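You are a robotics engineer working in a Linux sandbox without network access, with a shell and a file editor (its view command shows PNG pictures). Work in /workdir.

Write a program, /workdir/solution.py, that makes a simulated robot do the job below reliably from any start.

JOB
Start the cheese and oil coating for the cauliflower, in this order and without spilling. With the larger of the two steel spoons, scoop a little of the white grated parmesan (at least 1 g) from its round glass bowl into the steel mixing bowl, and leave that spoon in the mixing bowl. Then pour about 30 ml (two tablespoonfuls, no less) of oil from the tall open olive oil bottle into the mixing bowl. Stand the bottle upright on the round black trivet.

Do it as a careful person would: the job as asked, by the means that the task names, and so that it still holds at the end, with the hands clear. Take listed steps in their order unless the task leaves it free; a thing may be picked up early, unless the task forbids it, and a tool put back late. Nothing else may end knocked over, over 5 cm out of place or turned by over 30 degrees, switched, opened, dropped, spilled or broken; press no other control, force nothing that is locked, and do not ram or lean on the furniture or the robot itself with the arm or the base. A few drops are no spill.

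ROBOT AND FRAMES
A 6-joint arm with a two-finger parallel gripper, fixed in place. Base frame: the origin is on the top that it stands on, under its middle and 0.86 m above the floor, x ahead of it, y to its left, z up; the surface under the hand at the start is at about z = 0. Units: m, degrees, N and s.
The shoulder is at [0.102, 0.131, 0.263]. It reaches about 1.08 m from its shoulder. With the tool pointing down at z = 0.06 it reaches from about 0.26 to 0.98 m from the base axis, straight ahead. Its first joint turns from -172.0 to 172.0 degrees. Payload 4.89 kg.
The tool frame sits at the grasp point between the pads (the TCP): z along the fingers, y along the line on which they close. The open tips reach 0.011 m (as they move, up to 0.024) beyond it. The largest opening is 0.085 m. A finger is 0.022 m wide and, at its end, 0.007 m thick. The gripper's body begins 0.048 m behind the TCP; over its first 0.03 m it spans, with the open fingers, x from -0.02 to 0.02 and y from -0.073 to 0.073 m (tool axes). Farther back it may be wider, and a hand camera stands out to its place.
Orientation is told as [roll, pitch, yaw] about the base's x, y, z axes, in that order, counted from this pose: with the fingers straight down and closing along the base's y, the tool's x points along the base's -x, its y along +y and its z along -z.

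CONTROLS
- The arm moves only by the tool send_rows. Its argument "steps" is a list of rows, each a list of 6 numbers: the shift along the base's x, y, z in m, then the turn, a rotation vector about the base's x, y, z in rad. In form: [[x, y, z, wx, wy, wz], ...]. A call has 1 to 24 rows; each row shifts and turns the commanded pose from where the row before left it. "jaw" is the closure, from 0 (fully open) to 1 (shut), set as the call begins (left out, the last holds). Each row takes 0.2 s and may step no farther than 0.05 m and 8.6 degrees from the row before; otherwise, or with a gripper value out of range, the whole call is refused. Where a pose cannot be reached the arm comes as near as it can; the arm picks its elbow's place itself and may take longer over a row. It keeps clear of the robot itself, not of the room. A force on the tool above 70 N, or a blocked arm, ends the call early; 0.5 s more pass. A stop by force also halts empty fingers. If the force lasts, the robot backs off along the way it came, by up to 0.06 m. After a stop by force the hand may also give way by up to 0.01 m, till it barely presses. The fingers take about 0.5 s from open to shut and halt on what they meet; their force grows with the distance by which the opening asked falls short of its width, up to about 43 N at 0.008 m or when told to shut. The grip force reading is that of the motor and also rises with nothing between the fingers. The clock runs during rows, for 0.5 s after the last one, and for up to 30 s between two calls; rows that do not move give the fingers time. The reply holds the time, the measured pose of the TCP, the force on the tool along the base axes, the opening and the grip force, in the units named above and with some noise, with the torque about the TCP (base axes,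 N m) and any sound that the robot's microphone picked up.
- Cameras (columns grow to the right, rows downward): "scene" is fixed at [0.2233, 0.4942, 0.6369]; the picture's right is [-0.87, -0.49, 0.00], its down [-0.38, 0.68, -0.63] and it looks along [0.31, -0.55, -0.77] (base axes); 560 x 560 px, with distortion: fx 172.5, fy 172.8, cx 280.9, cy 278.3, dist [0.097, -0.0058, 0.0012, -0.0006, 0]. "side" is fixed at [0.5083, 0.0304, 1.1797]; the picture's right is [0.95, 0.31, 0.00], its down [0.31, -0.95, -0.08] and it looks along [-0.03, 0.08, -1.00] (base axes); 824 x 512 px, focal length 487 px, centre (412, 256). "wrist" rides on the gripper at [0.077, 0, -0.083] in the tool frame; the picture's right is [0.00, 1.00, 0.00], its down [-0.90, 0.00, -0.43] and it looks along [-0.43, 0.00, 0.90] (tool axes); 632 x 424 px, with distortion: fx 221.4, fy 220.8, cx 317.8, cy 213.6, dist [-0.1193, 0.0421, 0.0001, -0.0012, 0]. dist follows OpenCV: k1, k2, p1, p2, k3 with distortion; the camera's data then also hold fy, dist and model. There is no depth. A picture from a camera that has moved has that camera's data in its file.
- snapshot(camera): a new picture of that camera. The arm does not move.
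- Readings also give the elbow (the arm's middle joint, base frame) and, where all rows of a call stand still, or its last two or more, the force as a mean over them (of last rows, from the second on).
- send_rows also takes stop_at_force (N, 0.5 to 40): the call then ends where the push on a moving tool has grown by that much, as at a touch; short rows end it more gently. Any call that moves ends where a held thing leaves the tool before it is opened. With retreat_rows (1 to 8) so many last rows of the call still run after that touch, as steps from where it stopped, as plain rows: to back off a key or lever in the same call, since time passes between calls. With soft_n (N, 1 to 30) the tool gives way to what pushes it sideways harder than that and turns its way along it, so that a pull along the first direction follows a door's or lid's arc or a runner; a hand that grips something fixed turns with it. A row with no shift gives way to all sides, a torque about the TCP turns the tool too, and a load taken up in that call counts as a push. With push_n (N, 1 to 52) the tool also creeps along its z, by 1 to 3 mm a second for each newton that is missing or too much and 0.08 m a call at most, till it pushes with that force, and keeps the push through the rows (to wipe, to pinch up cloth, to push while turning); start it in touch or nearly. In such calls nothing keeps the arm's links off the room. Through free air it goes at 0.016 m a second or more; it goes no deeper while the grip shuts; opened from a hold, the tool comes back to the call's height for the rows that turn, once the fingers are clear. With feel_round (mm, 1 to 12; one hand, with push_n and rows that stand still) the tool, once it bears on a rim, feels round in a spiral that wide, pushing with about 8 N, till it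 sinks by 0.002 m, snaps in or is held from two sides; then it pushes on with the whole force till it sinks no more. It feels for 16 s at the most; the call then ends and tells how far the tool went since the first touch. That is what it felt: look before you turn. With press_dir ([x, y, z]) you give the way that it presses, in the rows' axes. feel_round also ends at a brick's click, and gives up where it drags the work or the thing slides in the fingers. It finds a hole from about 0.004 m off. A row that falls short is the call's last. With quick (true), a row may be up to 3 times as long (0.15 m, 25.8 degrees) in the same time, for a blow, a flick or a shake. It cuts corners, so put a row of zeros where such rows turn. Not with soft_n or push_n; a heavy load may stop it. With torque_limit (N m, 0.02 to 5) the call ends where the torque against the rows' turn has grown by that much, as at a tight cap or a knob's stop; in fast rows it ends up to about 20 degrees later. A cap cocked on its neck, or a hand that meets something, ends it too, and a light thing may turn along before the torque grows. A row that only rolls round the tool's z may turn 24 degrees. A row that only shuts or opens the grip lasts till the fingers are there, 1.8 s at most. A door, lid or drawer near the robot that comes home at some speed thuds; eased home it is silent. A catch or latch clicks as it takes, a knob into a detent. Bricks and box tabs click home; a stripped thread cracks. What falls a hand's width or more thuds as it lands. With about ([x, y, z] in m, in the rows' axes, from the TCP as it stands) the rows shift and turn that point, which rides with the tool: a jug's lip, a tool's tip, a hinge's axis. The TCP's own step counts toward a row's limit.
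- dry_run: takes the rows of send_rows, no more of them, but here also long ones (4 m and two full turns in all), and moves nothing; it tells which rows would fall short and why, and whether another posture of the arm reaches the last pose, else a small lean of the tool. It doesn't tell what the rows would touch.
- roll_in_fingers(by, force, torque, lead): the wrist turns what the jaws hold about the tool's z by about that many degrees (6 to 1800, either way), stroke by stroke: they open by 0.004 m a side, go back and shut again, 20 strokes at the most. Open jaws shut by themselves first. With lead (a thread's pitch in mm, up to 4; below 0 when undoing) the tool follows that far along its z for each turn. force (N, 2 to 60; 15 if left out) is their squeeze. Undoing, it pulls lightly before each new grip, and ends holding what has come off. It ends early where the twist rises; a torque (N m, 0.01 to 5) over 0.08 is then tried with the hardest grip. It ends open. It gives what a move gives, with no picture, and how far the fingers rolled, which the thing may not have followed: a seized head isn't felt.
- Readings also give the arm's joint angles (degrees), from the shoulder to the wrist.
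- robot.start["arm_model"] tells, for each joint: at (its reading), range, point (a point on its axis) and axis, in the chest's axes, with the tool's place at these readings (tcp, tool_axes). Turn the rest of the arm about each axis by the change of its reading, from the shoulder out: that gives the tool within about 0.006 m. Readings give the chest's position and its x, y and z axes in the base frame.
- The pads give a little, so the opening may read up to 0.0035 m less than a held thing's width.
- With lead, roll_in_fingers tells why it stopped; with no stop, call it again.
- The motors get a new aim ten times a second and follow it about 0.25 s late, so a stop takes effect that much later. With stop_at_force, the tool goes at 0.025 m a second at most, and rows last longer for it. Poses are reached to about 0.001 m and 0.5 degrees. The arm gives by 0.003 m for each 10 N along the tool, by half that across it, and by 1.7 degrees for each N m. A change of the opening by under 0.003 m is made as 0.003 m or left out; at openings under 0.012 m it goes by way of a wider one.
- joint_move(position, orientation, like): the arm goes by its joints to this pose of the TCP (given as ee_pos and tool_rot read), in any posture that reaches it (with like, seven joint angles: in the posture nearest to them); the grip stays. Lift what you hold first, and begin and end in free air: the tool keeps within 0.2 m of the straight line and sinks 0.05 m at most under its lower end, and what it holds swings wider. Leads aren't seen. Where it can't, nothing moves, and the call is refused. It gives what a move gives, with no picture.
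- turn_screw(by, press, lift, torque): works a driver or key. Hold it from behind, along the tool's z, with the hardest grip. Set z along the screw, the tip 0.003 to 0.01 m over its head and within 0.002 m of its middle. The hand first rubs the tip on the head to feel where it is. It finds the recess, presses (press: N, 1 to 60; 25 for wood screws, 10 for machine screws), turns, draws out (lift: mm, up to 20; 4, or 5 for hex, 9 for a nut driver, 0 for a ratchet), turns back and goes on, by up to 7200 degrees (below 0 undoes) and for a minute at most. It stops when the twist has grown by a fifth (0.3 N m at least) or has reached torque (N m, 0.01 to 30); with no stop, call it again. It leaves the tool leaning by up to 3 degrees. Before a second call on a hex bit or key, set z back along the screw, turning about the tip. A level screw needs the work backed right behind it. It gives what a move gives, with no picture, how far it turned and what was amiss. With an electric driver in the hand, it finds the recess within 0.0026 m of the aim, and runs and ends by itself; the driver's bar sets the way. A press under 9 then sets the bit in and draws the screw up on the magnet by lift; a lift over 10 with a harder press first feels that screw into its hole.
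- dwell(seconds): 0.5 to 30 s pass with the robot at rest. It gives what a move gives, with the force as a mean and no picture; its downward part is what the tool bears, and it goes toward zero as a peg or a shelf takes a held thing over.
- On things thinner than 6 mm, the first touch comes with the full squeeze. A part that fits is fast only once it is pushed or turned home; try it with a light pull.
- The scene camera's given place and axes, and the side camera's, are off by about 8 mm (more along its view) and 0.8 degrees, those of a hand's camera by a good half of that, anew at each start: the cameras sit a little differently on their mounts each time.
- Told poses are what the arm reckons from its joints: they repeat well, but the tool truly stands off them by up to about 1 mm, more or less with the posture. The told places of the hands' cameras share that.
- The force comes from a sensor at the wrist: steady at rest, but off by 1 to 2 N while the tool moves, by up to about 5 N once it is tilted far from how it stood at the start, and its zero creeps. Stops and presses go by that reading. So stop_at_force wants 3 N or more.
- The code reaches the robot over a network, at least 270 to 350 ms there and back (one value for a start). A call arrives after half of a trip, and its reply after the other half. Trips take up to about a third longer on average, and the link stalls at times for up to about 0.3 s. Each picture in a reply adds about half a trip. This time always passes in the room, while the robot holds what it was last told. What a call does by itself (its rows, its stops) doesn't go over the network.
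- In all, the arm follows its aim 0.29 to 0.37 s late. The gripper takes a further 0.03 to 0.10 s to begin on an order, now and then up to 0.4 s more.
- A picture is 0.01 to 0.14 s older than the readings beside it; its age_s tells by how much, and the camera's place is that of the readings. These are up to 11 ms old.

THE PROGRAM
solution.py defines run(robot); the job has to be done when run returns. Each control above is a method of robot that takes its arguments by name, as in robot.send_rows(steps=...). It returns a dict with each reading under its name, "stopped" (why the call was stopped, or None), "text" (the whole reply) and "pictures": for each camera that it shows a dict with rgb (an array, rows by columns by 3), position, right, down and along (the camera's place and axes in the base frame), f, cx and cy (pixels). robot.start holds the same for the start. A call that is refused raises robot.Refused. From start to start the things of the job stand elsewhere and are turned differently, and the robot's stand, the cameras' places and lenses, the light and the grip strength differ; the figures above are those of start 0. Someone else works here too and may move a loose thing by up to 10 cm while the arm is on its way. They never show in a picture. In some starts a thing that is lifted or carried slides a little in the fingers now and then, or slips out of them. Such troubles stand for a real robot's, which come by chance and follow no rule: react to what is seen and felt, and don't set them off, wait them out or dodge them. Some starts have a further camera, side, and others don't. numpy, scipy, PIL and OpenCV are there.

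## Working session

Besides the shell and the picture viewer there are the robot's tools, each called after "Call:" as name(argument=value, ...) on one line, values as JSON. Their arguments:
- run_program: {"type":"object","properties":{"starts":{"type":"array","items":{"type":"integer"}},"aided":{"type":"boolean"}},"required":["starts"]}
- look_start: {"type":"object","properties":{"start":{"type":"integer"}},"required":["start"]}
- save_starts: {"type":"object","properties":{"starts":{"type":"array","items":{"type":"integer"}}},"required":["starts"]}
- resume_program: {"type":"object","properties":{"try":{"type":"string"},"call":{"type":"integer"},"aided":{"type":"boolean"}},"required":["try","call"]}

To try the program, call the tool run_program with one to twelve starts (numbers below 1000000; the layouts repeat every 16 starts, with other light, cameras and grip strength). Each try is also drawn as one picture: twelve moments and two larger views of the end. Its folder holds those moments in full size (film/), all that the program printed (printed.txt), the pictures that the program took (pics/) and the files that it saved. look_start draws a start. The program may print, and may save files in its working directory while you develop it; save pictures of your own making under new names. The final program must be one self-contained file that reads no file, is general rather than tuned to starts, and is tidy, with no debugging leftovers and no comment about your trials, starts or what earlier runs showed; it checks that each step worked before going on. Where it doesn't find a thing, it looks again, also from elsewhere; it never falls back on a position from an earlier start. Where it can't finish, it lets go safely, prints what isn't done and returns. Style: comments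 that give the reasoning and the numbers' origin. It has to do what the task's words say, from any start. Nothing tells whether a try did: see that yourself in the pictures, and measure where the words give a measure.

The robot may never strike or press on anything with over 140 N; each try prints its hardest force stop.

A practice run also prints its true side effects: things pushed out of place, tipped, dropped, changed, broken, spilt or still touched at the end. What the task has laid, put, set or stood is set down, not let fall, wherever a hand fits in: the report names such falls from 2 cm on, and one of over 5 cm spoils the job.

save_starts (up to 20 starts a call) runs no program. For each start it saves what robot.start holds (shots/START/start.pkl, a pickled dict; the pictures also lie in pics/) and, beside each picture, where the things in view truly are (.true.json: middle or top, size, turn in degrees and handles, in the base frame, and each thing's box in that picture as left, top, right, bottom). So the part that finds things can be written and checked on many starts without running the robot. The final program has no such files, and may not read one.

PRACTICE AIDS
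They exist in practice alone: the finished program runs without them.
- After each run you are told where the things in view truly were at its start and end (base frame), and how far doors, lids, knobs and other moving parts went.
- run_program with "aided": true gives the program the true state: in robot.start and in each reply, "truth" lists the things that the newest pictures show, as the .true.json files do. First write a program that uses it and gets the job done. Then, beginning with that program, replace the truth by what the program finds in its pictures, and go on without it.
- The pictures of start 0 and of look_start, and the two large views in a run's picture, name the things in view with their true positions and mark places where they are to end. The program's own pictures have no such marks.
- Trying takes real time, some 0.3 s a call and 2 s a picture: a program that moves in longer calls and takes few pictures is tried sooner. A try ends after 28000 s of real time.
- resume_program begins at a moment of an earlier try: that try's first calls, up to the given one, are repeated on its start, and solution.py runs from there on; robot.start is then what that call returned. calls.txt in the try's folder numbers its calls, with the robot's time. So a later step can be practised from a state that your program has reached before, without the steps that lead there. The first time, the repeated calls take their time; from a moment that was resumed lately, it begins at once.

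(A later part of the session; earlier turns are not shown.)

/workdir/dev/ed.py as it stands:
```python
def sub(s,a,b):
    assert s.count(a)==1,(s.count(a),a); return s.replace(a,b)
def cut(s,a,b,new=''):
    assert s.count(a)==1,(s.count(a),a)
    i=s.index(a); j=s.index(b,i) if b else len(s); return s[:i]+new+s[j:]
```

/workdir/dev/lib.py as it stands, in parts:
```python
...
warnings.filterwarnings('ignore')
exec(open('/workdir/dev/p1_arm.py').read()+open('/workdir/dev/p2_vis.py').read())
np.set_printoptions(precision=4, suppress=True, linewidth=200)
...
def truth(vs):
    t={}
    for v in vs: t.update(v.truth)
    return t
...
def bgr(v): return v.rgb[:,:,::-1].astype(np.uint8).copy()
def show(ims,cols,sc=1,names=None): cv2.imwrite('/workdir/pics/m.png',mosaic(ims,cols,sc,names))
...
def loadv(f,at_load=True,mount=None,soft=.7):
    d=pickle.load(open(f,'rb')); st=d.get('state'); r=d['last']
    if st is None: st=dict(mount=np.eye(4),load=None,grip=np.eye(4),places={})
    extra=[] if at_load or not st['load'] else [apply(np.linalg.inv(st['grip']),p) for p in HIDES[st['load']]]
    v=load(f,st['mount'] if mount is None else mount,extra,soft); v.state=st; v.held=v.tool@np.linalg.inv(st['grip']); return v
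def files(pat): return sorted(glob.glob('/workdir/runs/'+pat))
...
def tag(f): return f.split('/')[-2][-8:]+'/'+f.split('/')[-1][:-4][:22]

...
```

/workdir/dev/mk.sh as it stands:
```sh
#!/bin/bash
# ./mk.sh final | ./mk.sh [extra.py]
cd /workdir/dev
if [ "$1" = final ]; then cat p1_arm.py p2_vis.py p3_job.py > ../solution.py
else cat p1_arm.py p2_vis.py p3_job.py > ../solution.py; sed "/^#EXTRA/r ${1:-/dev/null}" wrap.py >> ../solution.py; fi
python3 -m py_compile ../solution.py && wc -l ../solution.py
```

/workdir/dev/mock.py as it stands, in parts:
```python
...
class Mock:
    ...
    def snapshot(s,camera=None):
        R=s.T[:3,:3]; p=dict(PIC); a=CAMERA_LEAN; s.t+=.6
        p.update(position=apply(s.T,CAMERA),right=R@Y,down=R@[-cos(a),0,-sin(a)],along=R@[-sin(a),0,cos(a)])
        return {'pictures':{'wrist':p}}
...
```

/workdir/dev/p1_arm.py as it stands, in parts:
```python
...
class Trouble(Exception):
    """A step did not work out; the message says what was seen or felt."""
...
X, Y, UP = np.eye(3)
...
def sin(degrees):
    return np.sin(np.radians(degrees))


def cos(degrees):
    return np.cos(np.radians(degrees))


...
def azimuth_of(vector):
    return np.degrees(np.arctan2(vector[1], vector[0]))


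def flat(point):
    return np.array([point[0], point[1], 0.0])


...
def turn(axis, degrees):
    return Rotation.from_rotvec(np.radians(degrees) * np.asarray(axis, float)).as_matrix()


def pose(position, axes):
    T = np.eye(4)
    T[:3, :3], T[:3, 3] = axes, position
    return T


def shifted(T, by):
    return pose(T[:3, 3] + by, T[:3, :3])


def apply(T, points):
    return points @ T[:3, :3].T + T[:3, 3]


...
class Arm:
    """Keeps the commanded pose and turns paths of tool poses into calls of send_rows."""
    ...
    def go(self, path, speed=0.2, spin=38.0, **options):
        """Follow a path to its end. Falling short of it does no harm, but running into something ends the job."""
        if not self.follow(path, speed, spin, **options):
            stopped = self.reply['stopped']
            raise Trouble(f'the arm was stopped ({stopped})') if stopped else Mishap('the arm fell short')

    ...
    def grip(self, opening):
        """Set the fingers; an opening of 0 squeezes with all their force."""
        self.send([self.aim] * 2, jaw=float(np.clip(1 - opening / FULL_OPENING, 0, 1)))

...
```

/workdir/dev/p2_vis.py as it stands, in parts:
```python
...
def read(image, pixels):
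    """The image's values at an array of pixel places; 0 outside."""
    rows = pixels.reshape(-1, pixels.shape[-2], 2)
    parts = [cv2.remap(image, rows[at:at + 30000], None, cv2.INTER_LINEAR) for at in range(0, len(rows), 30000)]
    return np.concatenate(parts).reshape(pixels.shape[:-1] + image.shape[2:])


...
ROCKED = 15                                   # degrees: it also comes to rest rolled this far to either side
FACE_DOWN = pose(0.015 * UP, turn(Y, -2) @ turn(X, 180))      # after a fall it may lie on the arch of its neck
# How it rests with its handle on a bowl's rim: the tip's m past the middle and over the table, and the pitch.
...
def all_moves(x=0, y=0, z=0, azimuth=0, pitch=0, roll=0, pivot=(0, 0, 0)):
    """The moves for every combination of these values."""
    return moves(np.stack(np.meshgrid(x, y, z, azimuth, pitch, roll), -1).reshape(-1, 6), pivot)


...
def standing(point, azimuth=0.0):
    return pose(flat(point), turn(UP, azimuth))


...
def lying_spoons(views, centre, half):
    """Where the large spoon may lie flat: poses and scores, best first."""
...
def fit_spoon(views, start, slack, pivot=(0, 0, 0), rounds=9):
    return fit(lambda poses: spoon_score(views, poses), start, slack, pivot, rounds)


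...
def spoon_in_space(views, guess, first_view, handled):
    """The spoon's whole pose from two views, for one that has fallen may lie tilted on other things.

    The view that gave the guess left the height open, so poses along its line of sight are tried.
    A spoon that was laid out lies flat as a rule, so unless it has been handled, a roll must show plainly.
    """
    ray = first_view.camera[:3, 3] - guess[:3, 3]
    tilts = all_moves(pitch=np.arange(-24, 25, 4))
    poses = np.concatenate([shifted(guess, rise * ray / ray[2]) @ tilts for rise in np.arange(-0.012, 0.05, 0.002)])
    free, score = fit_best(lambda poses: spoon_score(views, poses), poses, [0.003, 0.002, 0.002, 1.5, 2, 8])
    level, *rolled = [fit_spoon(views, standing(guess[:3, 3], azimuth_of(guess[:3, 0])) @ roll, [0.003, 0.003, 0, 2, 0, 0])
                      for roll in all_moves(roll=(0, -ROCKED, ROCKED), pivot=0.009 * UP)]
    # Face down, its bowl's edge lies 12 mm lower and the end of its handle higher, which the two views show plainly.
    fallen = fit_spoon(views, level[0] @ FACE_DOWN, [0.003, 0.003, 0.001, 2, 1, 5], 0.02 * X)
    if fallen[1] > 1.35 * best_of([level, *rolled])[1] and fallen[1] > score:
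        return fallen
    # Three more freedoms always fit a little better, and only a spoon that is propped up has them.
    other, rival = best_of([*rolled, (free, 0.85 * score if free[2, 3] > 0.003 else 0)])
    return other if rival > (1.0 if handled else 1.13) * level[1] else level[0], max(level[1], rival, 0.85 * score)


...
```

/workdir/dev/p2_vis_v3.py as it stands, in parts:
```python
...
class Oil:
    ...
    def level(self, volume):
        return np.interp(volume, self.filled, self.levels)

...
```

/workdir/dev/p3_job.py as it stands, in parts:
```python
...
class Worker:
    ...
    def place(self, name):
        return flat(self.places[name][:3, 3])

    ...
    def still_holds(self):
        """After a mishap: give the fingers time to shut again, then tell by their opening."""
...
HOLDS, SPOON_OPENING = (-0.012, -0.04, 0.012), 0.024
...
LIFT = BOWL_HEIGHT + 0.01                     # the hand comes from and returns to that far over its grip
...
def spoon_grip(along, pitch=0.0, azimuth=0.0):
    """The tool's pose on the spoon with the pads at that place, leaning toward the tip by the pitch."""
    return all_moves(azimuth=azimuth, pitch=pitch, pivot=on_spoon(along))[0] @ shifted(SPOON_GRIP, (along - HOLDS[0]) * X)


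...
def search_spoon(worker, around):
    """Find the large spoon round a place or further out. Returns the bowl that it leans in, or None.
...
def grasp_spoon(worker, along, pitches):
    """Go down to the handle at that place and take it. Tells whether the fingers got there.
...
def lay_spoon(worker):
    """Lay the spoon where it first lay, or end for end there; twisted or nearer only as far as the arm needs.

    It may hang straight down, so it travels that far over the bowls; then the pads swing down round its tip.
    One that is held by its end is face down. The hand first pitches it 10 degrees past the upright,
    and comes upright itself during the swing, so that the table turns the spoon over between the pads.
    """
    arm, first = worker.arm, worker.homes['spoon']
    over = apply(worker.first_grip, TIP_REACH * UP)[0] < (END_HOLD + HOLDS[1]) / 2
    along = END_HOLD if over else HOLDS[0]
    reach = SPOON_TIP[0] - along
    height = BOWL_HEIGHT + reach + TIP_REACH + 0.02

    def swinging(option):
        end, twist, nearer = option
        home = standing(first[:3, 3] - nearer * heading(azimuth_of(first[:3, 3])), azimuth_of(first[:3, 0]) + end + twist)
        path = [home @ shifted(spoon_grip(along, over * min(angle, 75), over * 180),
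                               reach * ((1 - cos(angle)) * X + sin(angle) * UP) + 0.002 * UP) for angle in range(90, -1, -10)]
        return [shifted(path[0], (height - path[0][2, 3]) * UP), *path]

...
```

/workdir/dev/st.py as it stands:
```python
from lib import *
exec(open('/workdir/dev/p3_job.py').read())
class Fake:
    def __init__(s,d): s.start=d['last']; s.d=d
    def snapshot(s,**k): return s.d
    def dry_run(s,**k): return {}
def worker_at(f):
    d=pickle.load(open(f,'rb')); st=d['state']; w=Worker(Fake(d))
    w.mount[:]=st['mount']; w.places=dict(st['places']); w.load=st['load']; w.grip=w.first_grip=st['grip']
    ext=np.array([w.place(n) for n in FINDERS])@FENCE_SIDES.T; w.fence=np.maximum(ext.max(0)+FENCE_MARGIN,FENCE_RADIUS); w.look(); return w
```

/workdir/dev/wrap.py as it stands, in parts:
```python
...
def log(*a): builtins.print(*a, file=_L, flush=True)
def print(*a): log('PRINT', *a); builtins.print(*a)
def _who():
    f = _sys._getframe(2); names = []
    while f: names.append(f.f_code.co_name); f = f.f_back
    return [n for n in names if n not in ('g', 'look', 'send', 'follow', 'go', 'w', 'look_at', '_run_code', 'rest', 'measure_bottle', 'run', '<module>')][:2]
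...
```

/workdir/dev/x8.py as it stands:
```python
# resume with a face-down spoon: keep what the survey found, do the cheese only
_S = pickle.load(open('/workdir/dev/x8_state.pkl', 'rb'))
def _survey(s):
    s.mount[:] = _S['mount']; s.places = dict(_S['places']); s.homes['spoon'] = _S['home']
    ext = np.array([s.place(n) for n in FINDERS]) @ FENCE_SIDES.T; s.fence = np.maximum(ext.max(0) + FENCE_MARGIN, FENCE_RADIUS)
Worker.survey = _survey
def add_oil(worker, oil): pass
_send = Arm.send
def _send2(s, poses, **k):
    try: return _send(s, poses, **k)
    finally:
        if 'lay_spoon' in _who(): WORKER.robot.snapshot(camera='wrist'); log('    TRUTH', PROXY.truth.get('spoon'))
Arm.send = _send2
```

View /workdir/pics/m.png

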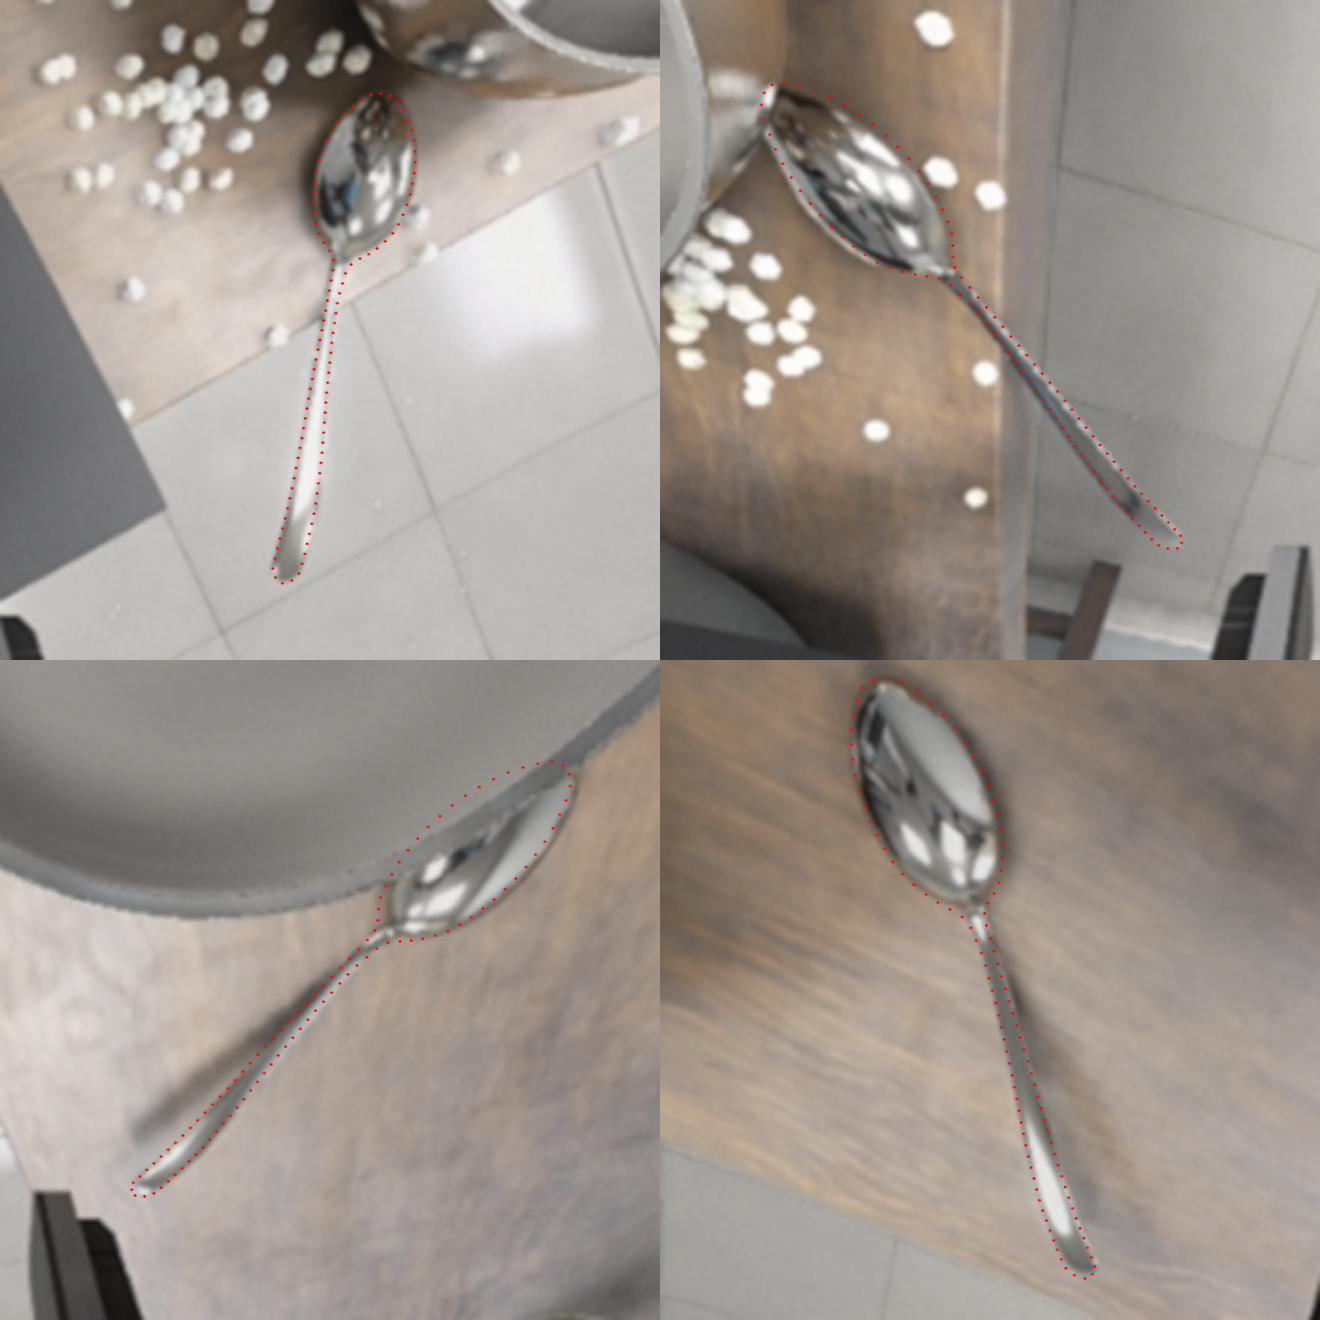

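```bash
cd /workdir/dev; PYTHONPATH=. python3 - <<'E'
from ed import *
s=open('p2_vis.py').read()
s=sub(s,"FACE_DOWN = pose(0.015 * UP, turn(Y, -2) @ turn(X, 180))      # after a fall it may lie on the arch of its neck",
"FACE_DOWN = pose(0.019 * UP, turn(Y, 2.5) @ turn(X, 180))     # after a fall it may lie on its tip and the arch of its neck")
s=sub(s,"""    level, *rolled = [fit_spoon(views, standing(guess[:3, 3], azimuth_of(guess[:3, 0])) @ roll, [0.003, 0.003, 0, 2, 0, 0])
                      for roll in all_moves(roll=(0, -ROCKED, ROCKED), pivot=0.009 * UP)]
    # Face down, its bowl's edge lies 12 mm lower and the end of its handle higher, which the two views show plainly.
    fallen = fit_spoon(views, level[0] @ FACE_DOWN, [0.003, 0.003, 0.001, 2, 1, 5], 0.02 * X)
""","""    fallen, level, *rolled = [fit_spoon(views, standing(guess[:3, 3], azimuth_of(guess[:3, 0])) @ rest, [0.003, 0.003, 0, 2, 0, 0])
                              for rest in (FACE_DOWN, *all_moves(roll=(0, -ROCKED, ROCKED), pivot=0.009 * UP))]
    # Face down, its bowl's edge lies 12 mm lower and the end of its handle 19 mm higher, which the two views show plainly.
""")
open('p2_vis.py','w').write(s)
E
cat > t116.py <<'E'
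from lib import *
import re
out=[]
for d in sum([files(r) for r in sys.argv[1:]],[]):
    fs=sorted(glob.glob(d+'/v*pkl'))
    for i,f in enumerate(fs):
        if 'grasp_spoon' in f and 'search_spoon' in fs[i-1] and 'search_spoon' in fs[i-2]:
            up=loadv(f).state['places']['spoon']
            if up[2,3]>.01 and up[2,2]>0: continue
            vs=[loadv(g) for g in fs[i-2:i]]
            j=i-3
            first=loadv(fs[j]); hits=lying_spoons([first],flat(up[:3,3]),.12)
            g=hits[0][0] if np.linalg.norm(hits[0][0][:2,3]-up[:2,3])<.03 else up
            base=standing(g[:3,3],azimuth_of(g[:3,0]))
            best=max(fit_spoon(vs,base@r,[.003,.003,0,2,0,0])[1] for r in all_moves(roll=(0,-15,15),pivot=.009*UP))
            T,s=fit_spoon(vs,base@FACE_DOWN,[0.003, 0.003, 0, 2, 0, 0])
            T2,s2=spoon_in_space(vs,base,first,True)
            t=vs[0].truth.get('spoon')
            err=np.round(1000*(apply(T2,.009*UP)-t['centre'])).astype(int).tolist() if t else ''
            out.append((round(s/best,2),round(s,2),tag(f)[5:13],T2[2,2]<0,err))
out.sort(); print(len(out),[float(o[0]) for o in out[::6]])
for o in out[-18:]: print(*o)
E
python3 t116.py 026_start32[4-7] 033_start384 031_start38[2-6] 030_start37[01]
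```

```text
34 [0.3499999940395355, 0.46000000834465027, 0.5400000214576721, 0.6299999952316284, 1.7599999904632568, 2.0799999237060547]
0.57 0.17 384/v035 False 
0.59 0.19 324/v052 False [0, 2, 0]
0.63 0.19 327/v085 False [-1, 1, 0]
0.63 0.2 324/v070 False [-1, 1, 0]
0.65 0.24 384/v034 False [-2, 2, 0]
0.65 0.27 384/v079 False 
0.79 0.23 384/v331 False 
1.75 0.35 324/v317 True [1, 1, 0]
1.76 0.4 384/v179 True 
1.82 0.34 324/v211 True [0, 2, 0]
1.83 0.38 384/v016 True [0, 0, 0]
1.85 0.38 384/v160 True 
1.91 0.38 384/v232 True 
2.02 0.34 324/v376 True [-2, 1, 0]
2.08 0.4 384/v130 True 
2.2 0.39 384/v250 True 
2.22 0.32 324/v148 True [0, 0, 0]
2.41 0.39 324/v115 True [-2, 2, 0]
```

```bash
cd /workdir/dev; ./mk.sh x8.py
```

```text
1955 ../solution.py
```

Call:
resume_program(try="031_start384", call=168, aided=true)

```text
start 384: the program ran to its end; ended at 454 s after 81 calls; force stops 0; side effects: none; picture: runs/034_start384/film.png
truly, at the start (base frame, m): spoon middle [0.63, -0.067, 0.009], turned -167.0 degrees; parmesan bowl middle [0.193, 0.34, 0.022], turned 0.0 degrees; small mixing bowl middle [0.411, -0.087, 0.039], turned -88.0 degrees; olive oil bottle middle [0.868, -0.128, 0.144], turned -15.0 degrees; trivet middle [0.65, 0.171, 0.009], turned -89.0 degrees; lid middle [0.86, -0.05, 0.01], turned 0.0 degrees
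truly, at the end (base frame, m): spoon middle [0.417, -0.131, 0.058], turned 109.0 degrees; parmesan bowl middle [0.193, 0.34, 0.022], turned 0.0 degrees; small mixing bowl middle [0.411, -0.087, 0.039], turned -88.0 degrees; olive oil bottle middle [0.868, -0.128, 0.144], turned -15.0 degrees; trivet middle [0.65, 0.172, 0.009], turned -89.0 degrees; pepper dish middle [0.348, 0.138, 0.012], turned 0.0 degrees; salt dish middle [0.24, 0.14, 0.012], turned -1.0 degrees; seasoning dish middle [0.468, 0.132, 0.012], turned -1.0 degrees
Trying again: the spoon is face down
Done, with about 2.1 g of cheese and 0 ml of oil as the camera gauges them.
```

```bash
cd /workdir/runs/034_start384; sed -n 12,62p log.txt | cut -c1-200; python3 - <<'E'
import sys; sys.path.insert(0,'/workdir/dev')
from lib import *
fs=[f for f in sorted(glob.glob('v*pkl')) if 'lay_spoon' in f or '_send2' in f]
print(fs)
show([bgr(loadv(f)) for f in fs],3,0.7)
E
```

```text
#11 _send2 send_8 t=316.6 real=59 p=[0.6791, 0.1977, 0.1002] q=[8, 41, 0, 84, 112, 97, -30] F=[1.1, -0.7, -0.7] gap=0.0241  
#12 snap ['search_spoon', 'add_cheese']
    spoon_in_space 0.38 [0.706 0.062 0.019] err=[-1  0  0] yaw -143/-144.0 pitch,roll 2,180/177 cpu 1.8
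    choose (0, -25) room 0.002
#15 _send2 send_5 t=321.6 real=76 p=[0.7716, 0.1102, 0.1164] q=[3, 56, 0, 52, 84, 105, -29] F=[2.0, -1.4, 0.4] gap=0.0241  
#16 snap ['grasp_spoon', '<genexpr>']
    fit_spoon 0.47 [0.706 0.063 0.019] err=[-1  1  0] yaw -145/-144.0 pitch,roll 2,180/177 cpu 0.1
#17 _send2 send_20 t=327.1 real=92 p=[0.7724, 0.1095, 0.0275] q=[3, 62, 0, 54, 91, 105, -29] F=[2.0, -1.0, 0.7] gap=0.0241  
#18 _send2 send_2 t=328.6 real=96 p=[0.7725, 0.1095, 0.0276] q=[3, 62, 0, 54, 91, 105, -29] F=[2.11, -1.22, 0.97] gap=0.0123  
#19 _send2 send_8 t=331.3 real=102 p=[0.7726, 0.1095, 0.1164] q=[3, 56, 0, 52, 83, 105, -29] F=[2.0, -1.0, -0.5] gap=0.0123  
PRINT Trying again: the spoon is face down
#20 _send2 send_5 t=333.2 real=106 p=[0.7726, 0.1095, 0.1162] q=[3, 56, 0, 52, 83, 105, -29] F=[2.04, -1.1, -0.67] gap=0.0123  
#21 _send2 send_13 t=336.7 real=114 p=[0.7728, 0.1096, 0.2863] q=[3, 52, 0, 35, 62, 105, -29] F=[1.9, -1.0, -0.6] gap=0.0123  
#22 snap ['_send2', 'lay_spoon']
    TRUTH {'name': 'spoon', 'centre': [0.707, 0.063, 0.268], 'size': [0.189, 0.039, 0.018], 'yaw': -144.0, 'tilt': 177, 'foot_top_z': [0.255, 0.281], 'handles': [[0.728, 0.078, 0.269]]}
    choose (180, 0, 0) room 0.097
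#25 _send2 send_23 t=343.7 real=135 p=[0.6992, -0.0484, 0.2866] q=[-31, 28, 0, 127, 219, 47, -18] F=[2.5, 2.4, -3.5] gap=0.0123  
#26 snap ['_send2', 'travel']
    TRUTH {'name': 'spoon', 'centre': [0.73, -0.041, 0.21], 'size': [0.189, 0.039, 0.018], 'yaw': 15.0, 'tilt': 78, 'foot_top_z': [0.115, 0.304], 'handles': [[0.725, -0.042, 0.235]]}
#27 _send2 send_9 t=347.0 real=145 p=[0.6991, -0.0485, 0.1765] q=[-31, 46, 0, 125, 235, 47, -18] F=[2.6, 2.6, -3.3] gap=0.0123  
#28 snap ['_send2', 'lay_spoon']
    TRUTH {'name': 'spoon', 'centre': [0.73, -0.041, 0.1], 'size': [0.189, 0.039, 0.018], 'yaw': 15.0, 'tilt': 78, 'foot_top_z': [0.005, 0.194], 'handles': [[0.725, -0.042, 0.126]]}
#29 _send2 send_13 t=352.6 real=160 p=[0.6125, -0.0687, 0.1553] q=[-37, 30, 0, 139, 208, 52, -37] F=[1.5, 0.9, -3.1] gap=0.0123 stopped in row 5: the force on the tool changed by as much as was asked;
#30 snap ['_send2', 'lay_spoon']
    TRUTH {'name': 'spoon', 'centre': [0.661, -0.058, 0.086], 'size': [0.189, 0.039, 0.018], 'yaw': 14.0, 'tilt': 62, 'foot_top_z': [-0.003, 0.174], 'handles': [[0.648, -0.061, 0.109]]}
#31 _send2 send_2 t=354.6 real=165 p=[0.6137, -0.069, 0.1544] q=[-37, 30, 0, 139, 208, 52, -37] F=[1.38, 1.1, -2.72] gap=0.0241  
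#32 _send2 send_2 t=355.9 real=168 p=[0.6137, -0.069, 0.1544] q=[-37, 30, 0, 139, 208, 52, -37] F=[1.45, 1.08, -2.61] gap=0.0241  
#33 _send2 send_4 t=357.6 real=170 p=[0.6133, -0.0691, 0.1747] q=[-37, 26, 0, 139, 204, 52, -37] F=[1.3, 1.9, -2.9] gap=0.0241  
#35 _send2 send_9 t=361.1 real=176 p=[0.684, -0.0883, 0.2968] q=[-20, 19, 0, 89, 109, 89, -40] F=[1.3, -0.1, -1.2] gap=0.0241  
#36 snap ['search_spoon', 'add_cheese']
    lying_spoons 0.93 [ 0.606 -0.065  0.   ] err=[1 2 0] yaw 13/12.0 pitch,roll 0,0/14 cpu 1.7
    lying_spoons 0.51 [ 0.918 -0.163  0.   ] err=[313 -96   0] yaw -11/12.0 pitch,roll 0,0/14 cpu 1.7
    lying_spoons 0.93 [ 0.606 -0.065  0.   ] err=[1 2 0] yaw 13/12.0 pitch,roll 0,0/14 cpu 1.6
    lying_spoons 0.51 [ 0.918 -0.163  0.   ] err=[313 -96   0] yaw -11/12.0 pitch,roll 0,0/14 cpu 1.6
#38 _send2 send_13 t=369.2 real=193 p=[0.6372, -0.0126, 0.2113] q=[-12, 20, 0, 99, 115, 95, 48] F=[0.9, -0.5, -0.4] gap=0.0241  
#39 _send2 send_13 t=372.8 real=199 p=[0.5659, 0.0506, 0.139] q=[-4, 22, 0, 110, 121, 100, 136] F=[1.3, -1.0, 0.5] gap=0.0241  
#40 snap ['search_spoon', 'add_cheese']
#42 _send2 send_10 t=376.9 real=208 p=[0.603, -0.2096, 0.1395] q=[-33, 30, 0, 95, 111, 93, 167] F=[0.1, 0.2, -0.7] gap=0.0241  
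#43 snap ['search_spoon', 'add_cheese']
    spoon_in_space 0.27 [ 0.607 -0.07   0.001] err=[1 0 1] yaw 13/12.0 pitch,roll -0,-15/14 cpu 2.1
    choose (0, 0) room 0.167
#46 _send2 send_8 t=382.9 real=220 p=[0.5926, -0.0659, 0.1178] q=[-17, 22, 0, 122, 154, 99, 148] F=[1.8, -0.9, -0.6] gap=0.0241  
#47 snap ['grasp_spoon', '<genexpr>']
    fit_spoon 0.51 [ 0.605 -0.07   0.001] err=[-1 -1  1] yaw 12/12.0 pitch,roll -0,-15/14 cpu 0.1
#48 _send2 send_21 t=388.7 real=229 p=[0.5903, -0.0666, 0.029] q=[-17, 34, 0, 123, 168, 99, 149] F=[1.4, -0.6, 0.1] gap=0.0241  
#49 _send2 send_2 t=390.2 real=232 p=[0.5903, -0.0666, 0.0289] q=[-17, 34, 0, 123, 168, 99, 149] F=[1.49, -0.29, 0.1] gap=0.0088  
#50 _send2 send_8 t=392.7 real=238 p=[0.5904, -0.0664, 0.1175] q=[-17, 22, 0, 122, 155, 99, 149] F=[1.2, -0.8, -1.3] gap=0.0088  
#51 snap ['pick_spoon', 'add_cheese']
    held_spoon 0.66 [ 0.606 -0.072  0.089] err=[ 1 -2  0] yaw 12/12.0 pitch,roll 3,-13/12 cpu 0.4
    heap_on 0.0
    GRAMS 0.00 off 3.9 mm 3.0 deg
['v022__send2-lay_spoon.pkl', 'v026__send2-travel.pkl', 'v028__send2-lay_spoon.pkl', 'v030__send2-lay_spoon.pkl']
```

View /workdir/pics/m.png

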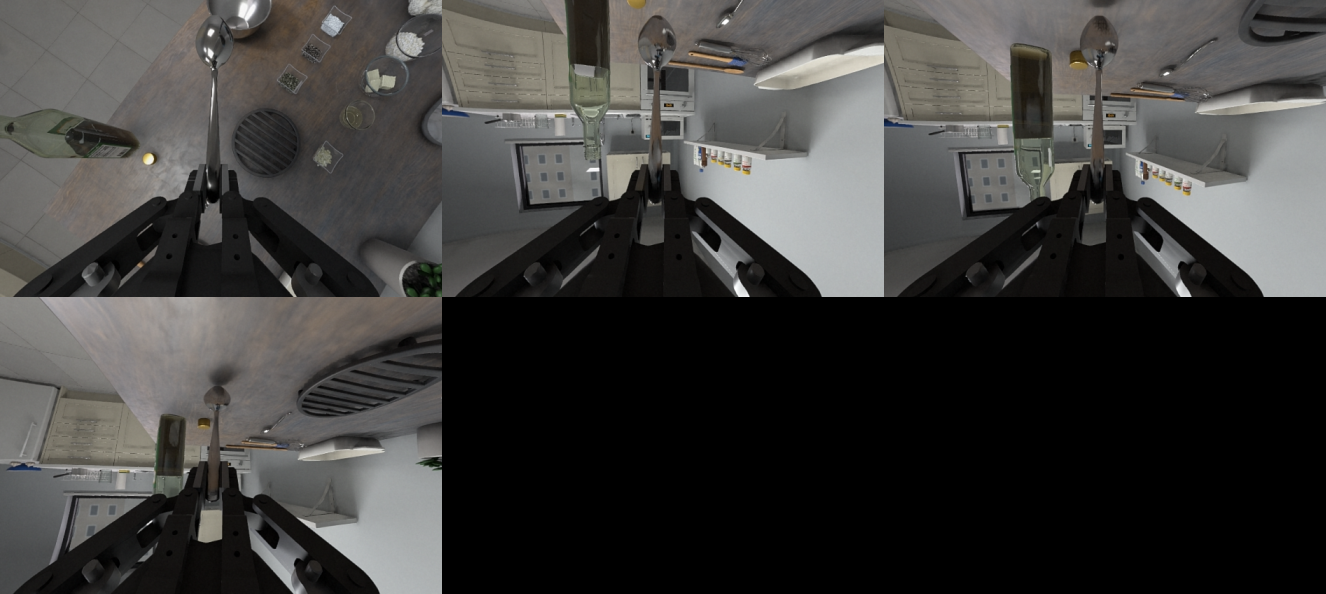

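```bash
cd /workdir/runs; grep -h "lay_spoon send" 02[6-9]_*/log.txt 03[01]_*/log.txt | grep -c .; grep "lay_spoon send" 02[6-9]_*/log.txt 03[01]_*/log.txt | grep -i "stopped\|thud" | cut -c1-220; grep -h "lay_spoon send" 02[6-9]_*/log.txt 03[01]_*/log.txt | awk '{gsub(/[\]\[,]/," "); for(i=1;i<=NF;i++) if($i=="p="){z=$(i+3)}; if(z<0.06) n++} END{print n}'; sed -n '/^class Arm/,$p' ../dev/p1_arm.py
```

```text
56
026_start327/log.txt:#69 lay_spoon send_7 t=158.8 real=405 p=[0.7053, -0.6332, 0.0368] q=[-53, 79, 0, 18, 95, 87, 41] F=[0.7, -0.4, 1.0] gap=0.0023 stopped in row 7: the force on the tool changed by as much as was asked;
026_start327/log.txt:#101 lay_spoon send_7 t=225.0 real=579 p=[0.7055, -0.6336, 0.0328] q=[-53, 79, 0, 19, 96, 87, 41] F=[0.4, 0.4, 1.5] gap=0.0082 stopped in row 7: the force on the tool changed by as much as was asked;
029_start361/log.txt:#46 lay_spoon send_7 t=91.4 real=208 p=[0.6412, -0.4799, 0.0323] q=[-49, 51, 0, 79, 135, 91, -164] F=[-0.1, -0.6, 0.7] gap=0.0088 stopped in row 7: the force on the tool changed by as much as was ask
029_start366/log.txt:#46 lay_spoon send_7 t=91.3 real=213 p=[0.6966, -0.5882, 0.0303] q=[-51, 70, 0, 37, 104, 90, -9] F=[0.0, -0.1, 0.6] gap=0.0088 stopped in row 7: the force on the tool changed by as much as was asked;
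031_start384/log.txt:#114 lay_spoon send_10 t=206.2 real=579 p=[0.7398, 0.0918, 0.2295] q=[-3, 31, 0, 80, 108, 91, -25] F=[0.8, -0.6, -0.5] gap=0.0 stopped in row 10: the held thing left the tool; the commanded pose is n
031_start384/log.txt:#315 lay_spoon send_9 t=588.8 real=1606 p=[0.6407, -0.0643, 0.1815] q=[-20, 26, 0, 95, 108, 86, -60] F=[0.7, 0.2, -0.7] gap=0.0 stopped in row 6: the held thing left the tool; the commanded pose is n
18
class Arm:
    """Keeps the commanded pose and turns paths of tool poses into calls of send_rows."""

    def __init__(self, robot):
        self.robot, self.holding = robot, 0.0             # the opening round a thing that is not to get lost
        self.note(robot.start)
        self.aim = self.tool.copy()

    def note(self, reply):
        self.reply = reply
        axes = Rotation.from_euler('xyz', reply['tool_rot'], degrees=True).as_matrix() @ TOOL_AT_ZERO
        self.tool = pose(reply['ee_pos'], axes)
        self.joints = np.delete(reply['joint angles'], 2)
        self.posture = USUAL if self.joints[4] > 0 else FLIPPED
        self.gap, self.borne = reply['finger_gap'], -reply.get('mean force', reply['force'])[2]
        return reply

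    def rows(self, poses):
        return [np.concatenate(step_between(A, B)).tolist() for A, B in zip([self.aim] + poses, poses)]

    def reaches(self, path):
        """Whether the path keeps clear of the robot's own mast and shoulder.

        A dry run takes 24 rows, so they go to the poses that best outline the ways of TCP, camera and wrist.
        """
        ways = np.array([apply(T, np.array([0 * UP, CAMERA, -HAND * UP])).ravel() for T in path])
        picks = [0, len(path) - 1]
        for _ in range(22):
            outline = np.column_stack([np.interp(range(len(path)), picks, column) for column in ways[picks].T])
            picks = sorted({*picks, np.argmax(np.linalg.norm(ways - outline, axis=1))})
        return 'would fall short' not in self.robot.dry_run(steps=self.rows([path[i] for i in picks]))

    def send(self, poses, **options):
        """One call with a row for each pose. Tells whether it ran through and the tool arrived."""
        stopped = self.note(self.robot.send_rows(steps=self.rows(poses), **options))['stopped']
        distance, angle = apart(self.tool, poses[-1])
        arrived = not stopped and distance < 0.008 and angle < 3
        self.aim = (poses[-1] if arrived else self.tool).copy()
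        if self.holding and (self.gap < self.holding / 2 or 'left the tool' in (stopped or '')):
            raise Mishap('the held thing has slipped')
        return arrived

    def follow(self, path, speed=0.2, spin=38.0, **options):
        """Pass through the poses at up to speed (m/s) and spin (degrees/s).

        The arm rests between calls, so each call eases in and out by itself.
        """
        path = [self.aim] + list(path)
        spans = np.array([apart(A, B) for A, B in zip(path, path[1:])]) / [speed, spin]
        clock = np.concatenate([[0], np.cumsum(spans.max(1) + 1e-6)])
        calls = int(np.ceil(clock[-1] / 4.2))             # 24 rows of 0.2 s, less the easing
        for call in range(calls):
            count = int(np.ceil(clock[-1] / calls / 0.2)) + 2
            pace = np.minimum(np.minimum(np.arange(count), np.arange(count)[::-1]) + 1, 3)
            times = (call + np.cumsum(pace) / pace.sum()) * clock[-1] / calls
            places = np.interp(times, clock, np.arange(len(path)))
            starts = np.minimum(places.astype(int), len(path) - 2)
            if not self.send([blend(path[i], path[i + 1], at - i) for i, at in zip(starts, places)], **options):
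                return False
        return True

    def go(self, path, speed=0.2, spin=38.0, **options):
        """Follow a path to its end. Falling short of it does no harm, but running into something ends the job."""
        if not self.follow(path, speed, spin, **options):
            stopped = self.reply['stopped']
            raise Trouble(f'the arm was stopped ({stopped})') if stopped else Mishap('the arm fell short')

    def retrace(self, path):
        """Go back to a path's start from as far as the tool has come along it."""
        reached = np.argmin([np.dot(apart(self.aim, T), [1, 0.002]) for T in path])
        self.go(path[max(reached - 1, 0)::-1], speed=0.1)

    def grip(self, opening):
        """Set the fingers; an opening of 0 squeezes with all their force."""
        self.send([self.aim] * 2, jaw=float(np.clip(1 - opening / FULL_OPENING, 0, 1)))

    def change_posture(self, T, posture):
        angles = np.degrees(Rotation.from_matrix(T[:3, :3] @ TOOL_AT_ZERO.T).as_euler('xyz'))
        self.note(self.robot.joint_move(position=T[:3, 3].tolist(), orientation=angles.tolist(),
                                        like=np.insert(joints_for(T, posture), 2, 0).tolist()))
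        arrived = apart(self.tool, T)[0] < 0.008 and self.posture == posture
        self.aim = (T if arrived else self.tool).copy()
        if not arrived:
            raise Trouble('the wrist did not turn over')

    def rest(self, seconds):
        self.send([self.aim] * round(seconds / 0.2))
```

```bash
cd /workdir/dev; PYTHONPATH=. python3 - <<'E'
from ed import *
s=open('p3_job.py').read()
s=sub(s,"""    and comes upright itself during the swing, so that the table turns the spoon over between the pads.
""","""    and comes upright itself during the swing, so that the table turns the spoon over between the pads.
    While it stands steeper than 50 degrees, its tip would wedge if pushed, so it is dragged 1 mm a degree.
""")
s=sub(s,"""        path = [home @ shifted(spoon_grip(along, over * min(angle, 75), over * 180),
                               reach * ((1 - cos(angle)) * X + sin(angle) * UP) + 0.002 * UP) for angle in range(90, -1, -10)]
""","""        path = [home @ shifted(spoon_grip(along, over * min(1.25 * angle, 75), over * 180),
                               (reach * (1 - cos(angle)) + over * 0.001 * max(angle - 50, 0)) * X
                               + (reach * sin(angle) + 0.002) * UP) for angle in range(90, -1, -10)]
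""")
open('p3_job.py','w').write(s)
E
cat t117.py; time python3 t117.py; ./mk.sh x8.py
```

```text
from st import *
seen=set()
for d in files('030_start*')+files('031_start*'):
    n=int(d[-3:])%16
    if n in seen: continue
    seen.add(n)
    w=worker_at(sorted(glob.glob(d+'/v*pick_spoon*'))[0]); sp=w.places['spoon']; w.homes['spoon']=sp
    w.grip=w.first_grip=spoon_grip(END_HOLD,-25); w.arm.gap=.011
    T=shifted(sp@w.grip,.09*UP); w.arm.aim=w.arm.tool=T
    log=[]
    w.arm.follow=lambda path,*a,**k:(setattr(w.arm,'aim',path[-1]),True)[1]; w.arm.grip=lambda o:None
    ch=w.choose
    def choose(options,path_of,*a,**k):
        ok=[o for o in options if w.room(path_of(o),**k)>-.01]
        o=ch(options,path_of,*a,**k); log.append((o,round(w.room(path_of(o),**k),3),len(ok))); return o
    w.choose=choose
    try: lay_spoon(w); print(n,log)
    except Trouble as e: print(n,'FAIL',e,log)
2 [((0, -12, 0), np.float64(-0.004), 19)]
3 [((180, -6, 0), np.float64(0.003), 18)]
4 [((180, 0, 0), np.float64(0.054), 17)]
5 [((0, 0, 0), np.float64(0.052), 19)]
6 [((0, 0, 0), np.float64(0.09), 40)]
7 [((0, 0, 0), np.float64(0.018), 28)]
8 [((0, 0, 0), np.float64(0.013), 21)]
9 [((0, 0, 0), np.float64(0.05), 28)]
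10 [((180, 6, 0), np.float64(0.006), 30)]
11 [((180, 0, 0), np.float64(0.087), 38)]
12 [((0, 0, 0), np.float64(0.117), 26)]
13 [((0, 6, 0.03), np.float64(0.013), 13)]
14 [((180, 0, 0), np.float64(0.085), 28)]
15 [((0, 0, 0), np.float64(0.063), 33)]
0 [((180, 0, 0), np.float64(0.075), 36)]
1 [((0, 0, 0), np.float64(0.057), 25)]
1957 ../solution.py
real	0m7.915s
user	0m7.867s
sys	0m0.096s
```

```bash
cd /workdir/dev; cat > x9.py <<'E'
# practice: first turn the spoon face down, then let the program deal with it; cheese only
def add_oil(worker, oil): pass
_add_cheese = add_cheese
def add_cheese(worker):
    global END_HOLD, HOLDS
    keep = END_HOLD, HOLDS
    worker.arm.grip(SPOON_OPENING)
    search_spoon(worker, np.mean([worker.place(name) for name in ('mixing bowl', 'trivet', 'bottle')], 0))
    END_HOLD, HOLDS = -0.045, (HOLDS[0], -0.02)
    try:
        grasp_spoon(worker, END_HOLD, (-25,))
        worker.arm.go([shifted(worker.arm.aim, LIFT * UP)], speed=0.08)
        lay_spoon(worker)
    except Mishap as e:
        print('setup failed', e); worker.still_holds()
    END_HOLD, HOLDS = keep
    log('SETUP DONE')
    _add_cheese(worker)
def spoon_over(worker): raise Trouble('flip test over')
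def give_up(worker): pass
_send = Arm.send
def _send2(s, poses, **k):
    try: return _send(s, poses, **k)
    finally:
        if 'lay_spoon' in _who() and s.tool[2, 3] < 0.2:
            WORKER.robot.snapshot(camera='wrist'); t = PROXY.truth.get('spoon'); log('    TRUTH', t['centre'], t['yaw'], t['tilt'])
Arm.send = _send2
E
./mk.sh x9.py; sed -n '/^def give_up/,$p' p3_job.py
```

```text
1971 ../solution.py
def give_up(worker):
    """Put what is held back where it was taken from, or else straight down, and lift the hand clear."""
    arm = worker.arm
    if not worker.still_holds():
        return
    with suppress(Trouble):
        (lay_spoon if worker.load == 'spoon' else put_back)(worker)
    if worker.load:
        arm.holding = 0.0
        arm.follow([shifted(arm.aim, -arm.aim[2, 3] * UP)], speed=0.012, stop_at_force=4)
        worker.let_go(min(arm.gap + 0.024, FULL_OPENING))
    arm.go([shifted(arm.aim, 0.02 * UP - 0.06 * arm.aim[:3, 2])], speed=0.06)


def run(robot):
    worker, oil = Worker(robot), Oil()
    try:
        worker.survey()
        add_cheese(worker)
        add_oil(worker, oil)
        print(f'Done, with about {worker.cheese:.1f} g of cheese and {oil.poured:.0f} ml of oil as the camera gauges them.')
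    except (Trouble, robot.Refused) as trouble:
        print(f"Stopped: {trouble}. Not done: {', '.join(worker.todo)}.")
        try:
            give_up(worker)
        except (Trouble, robot.Refused) as trouble:
            print(f'The hand could not be cleared: {trouble}.')
```

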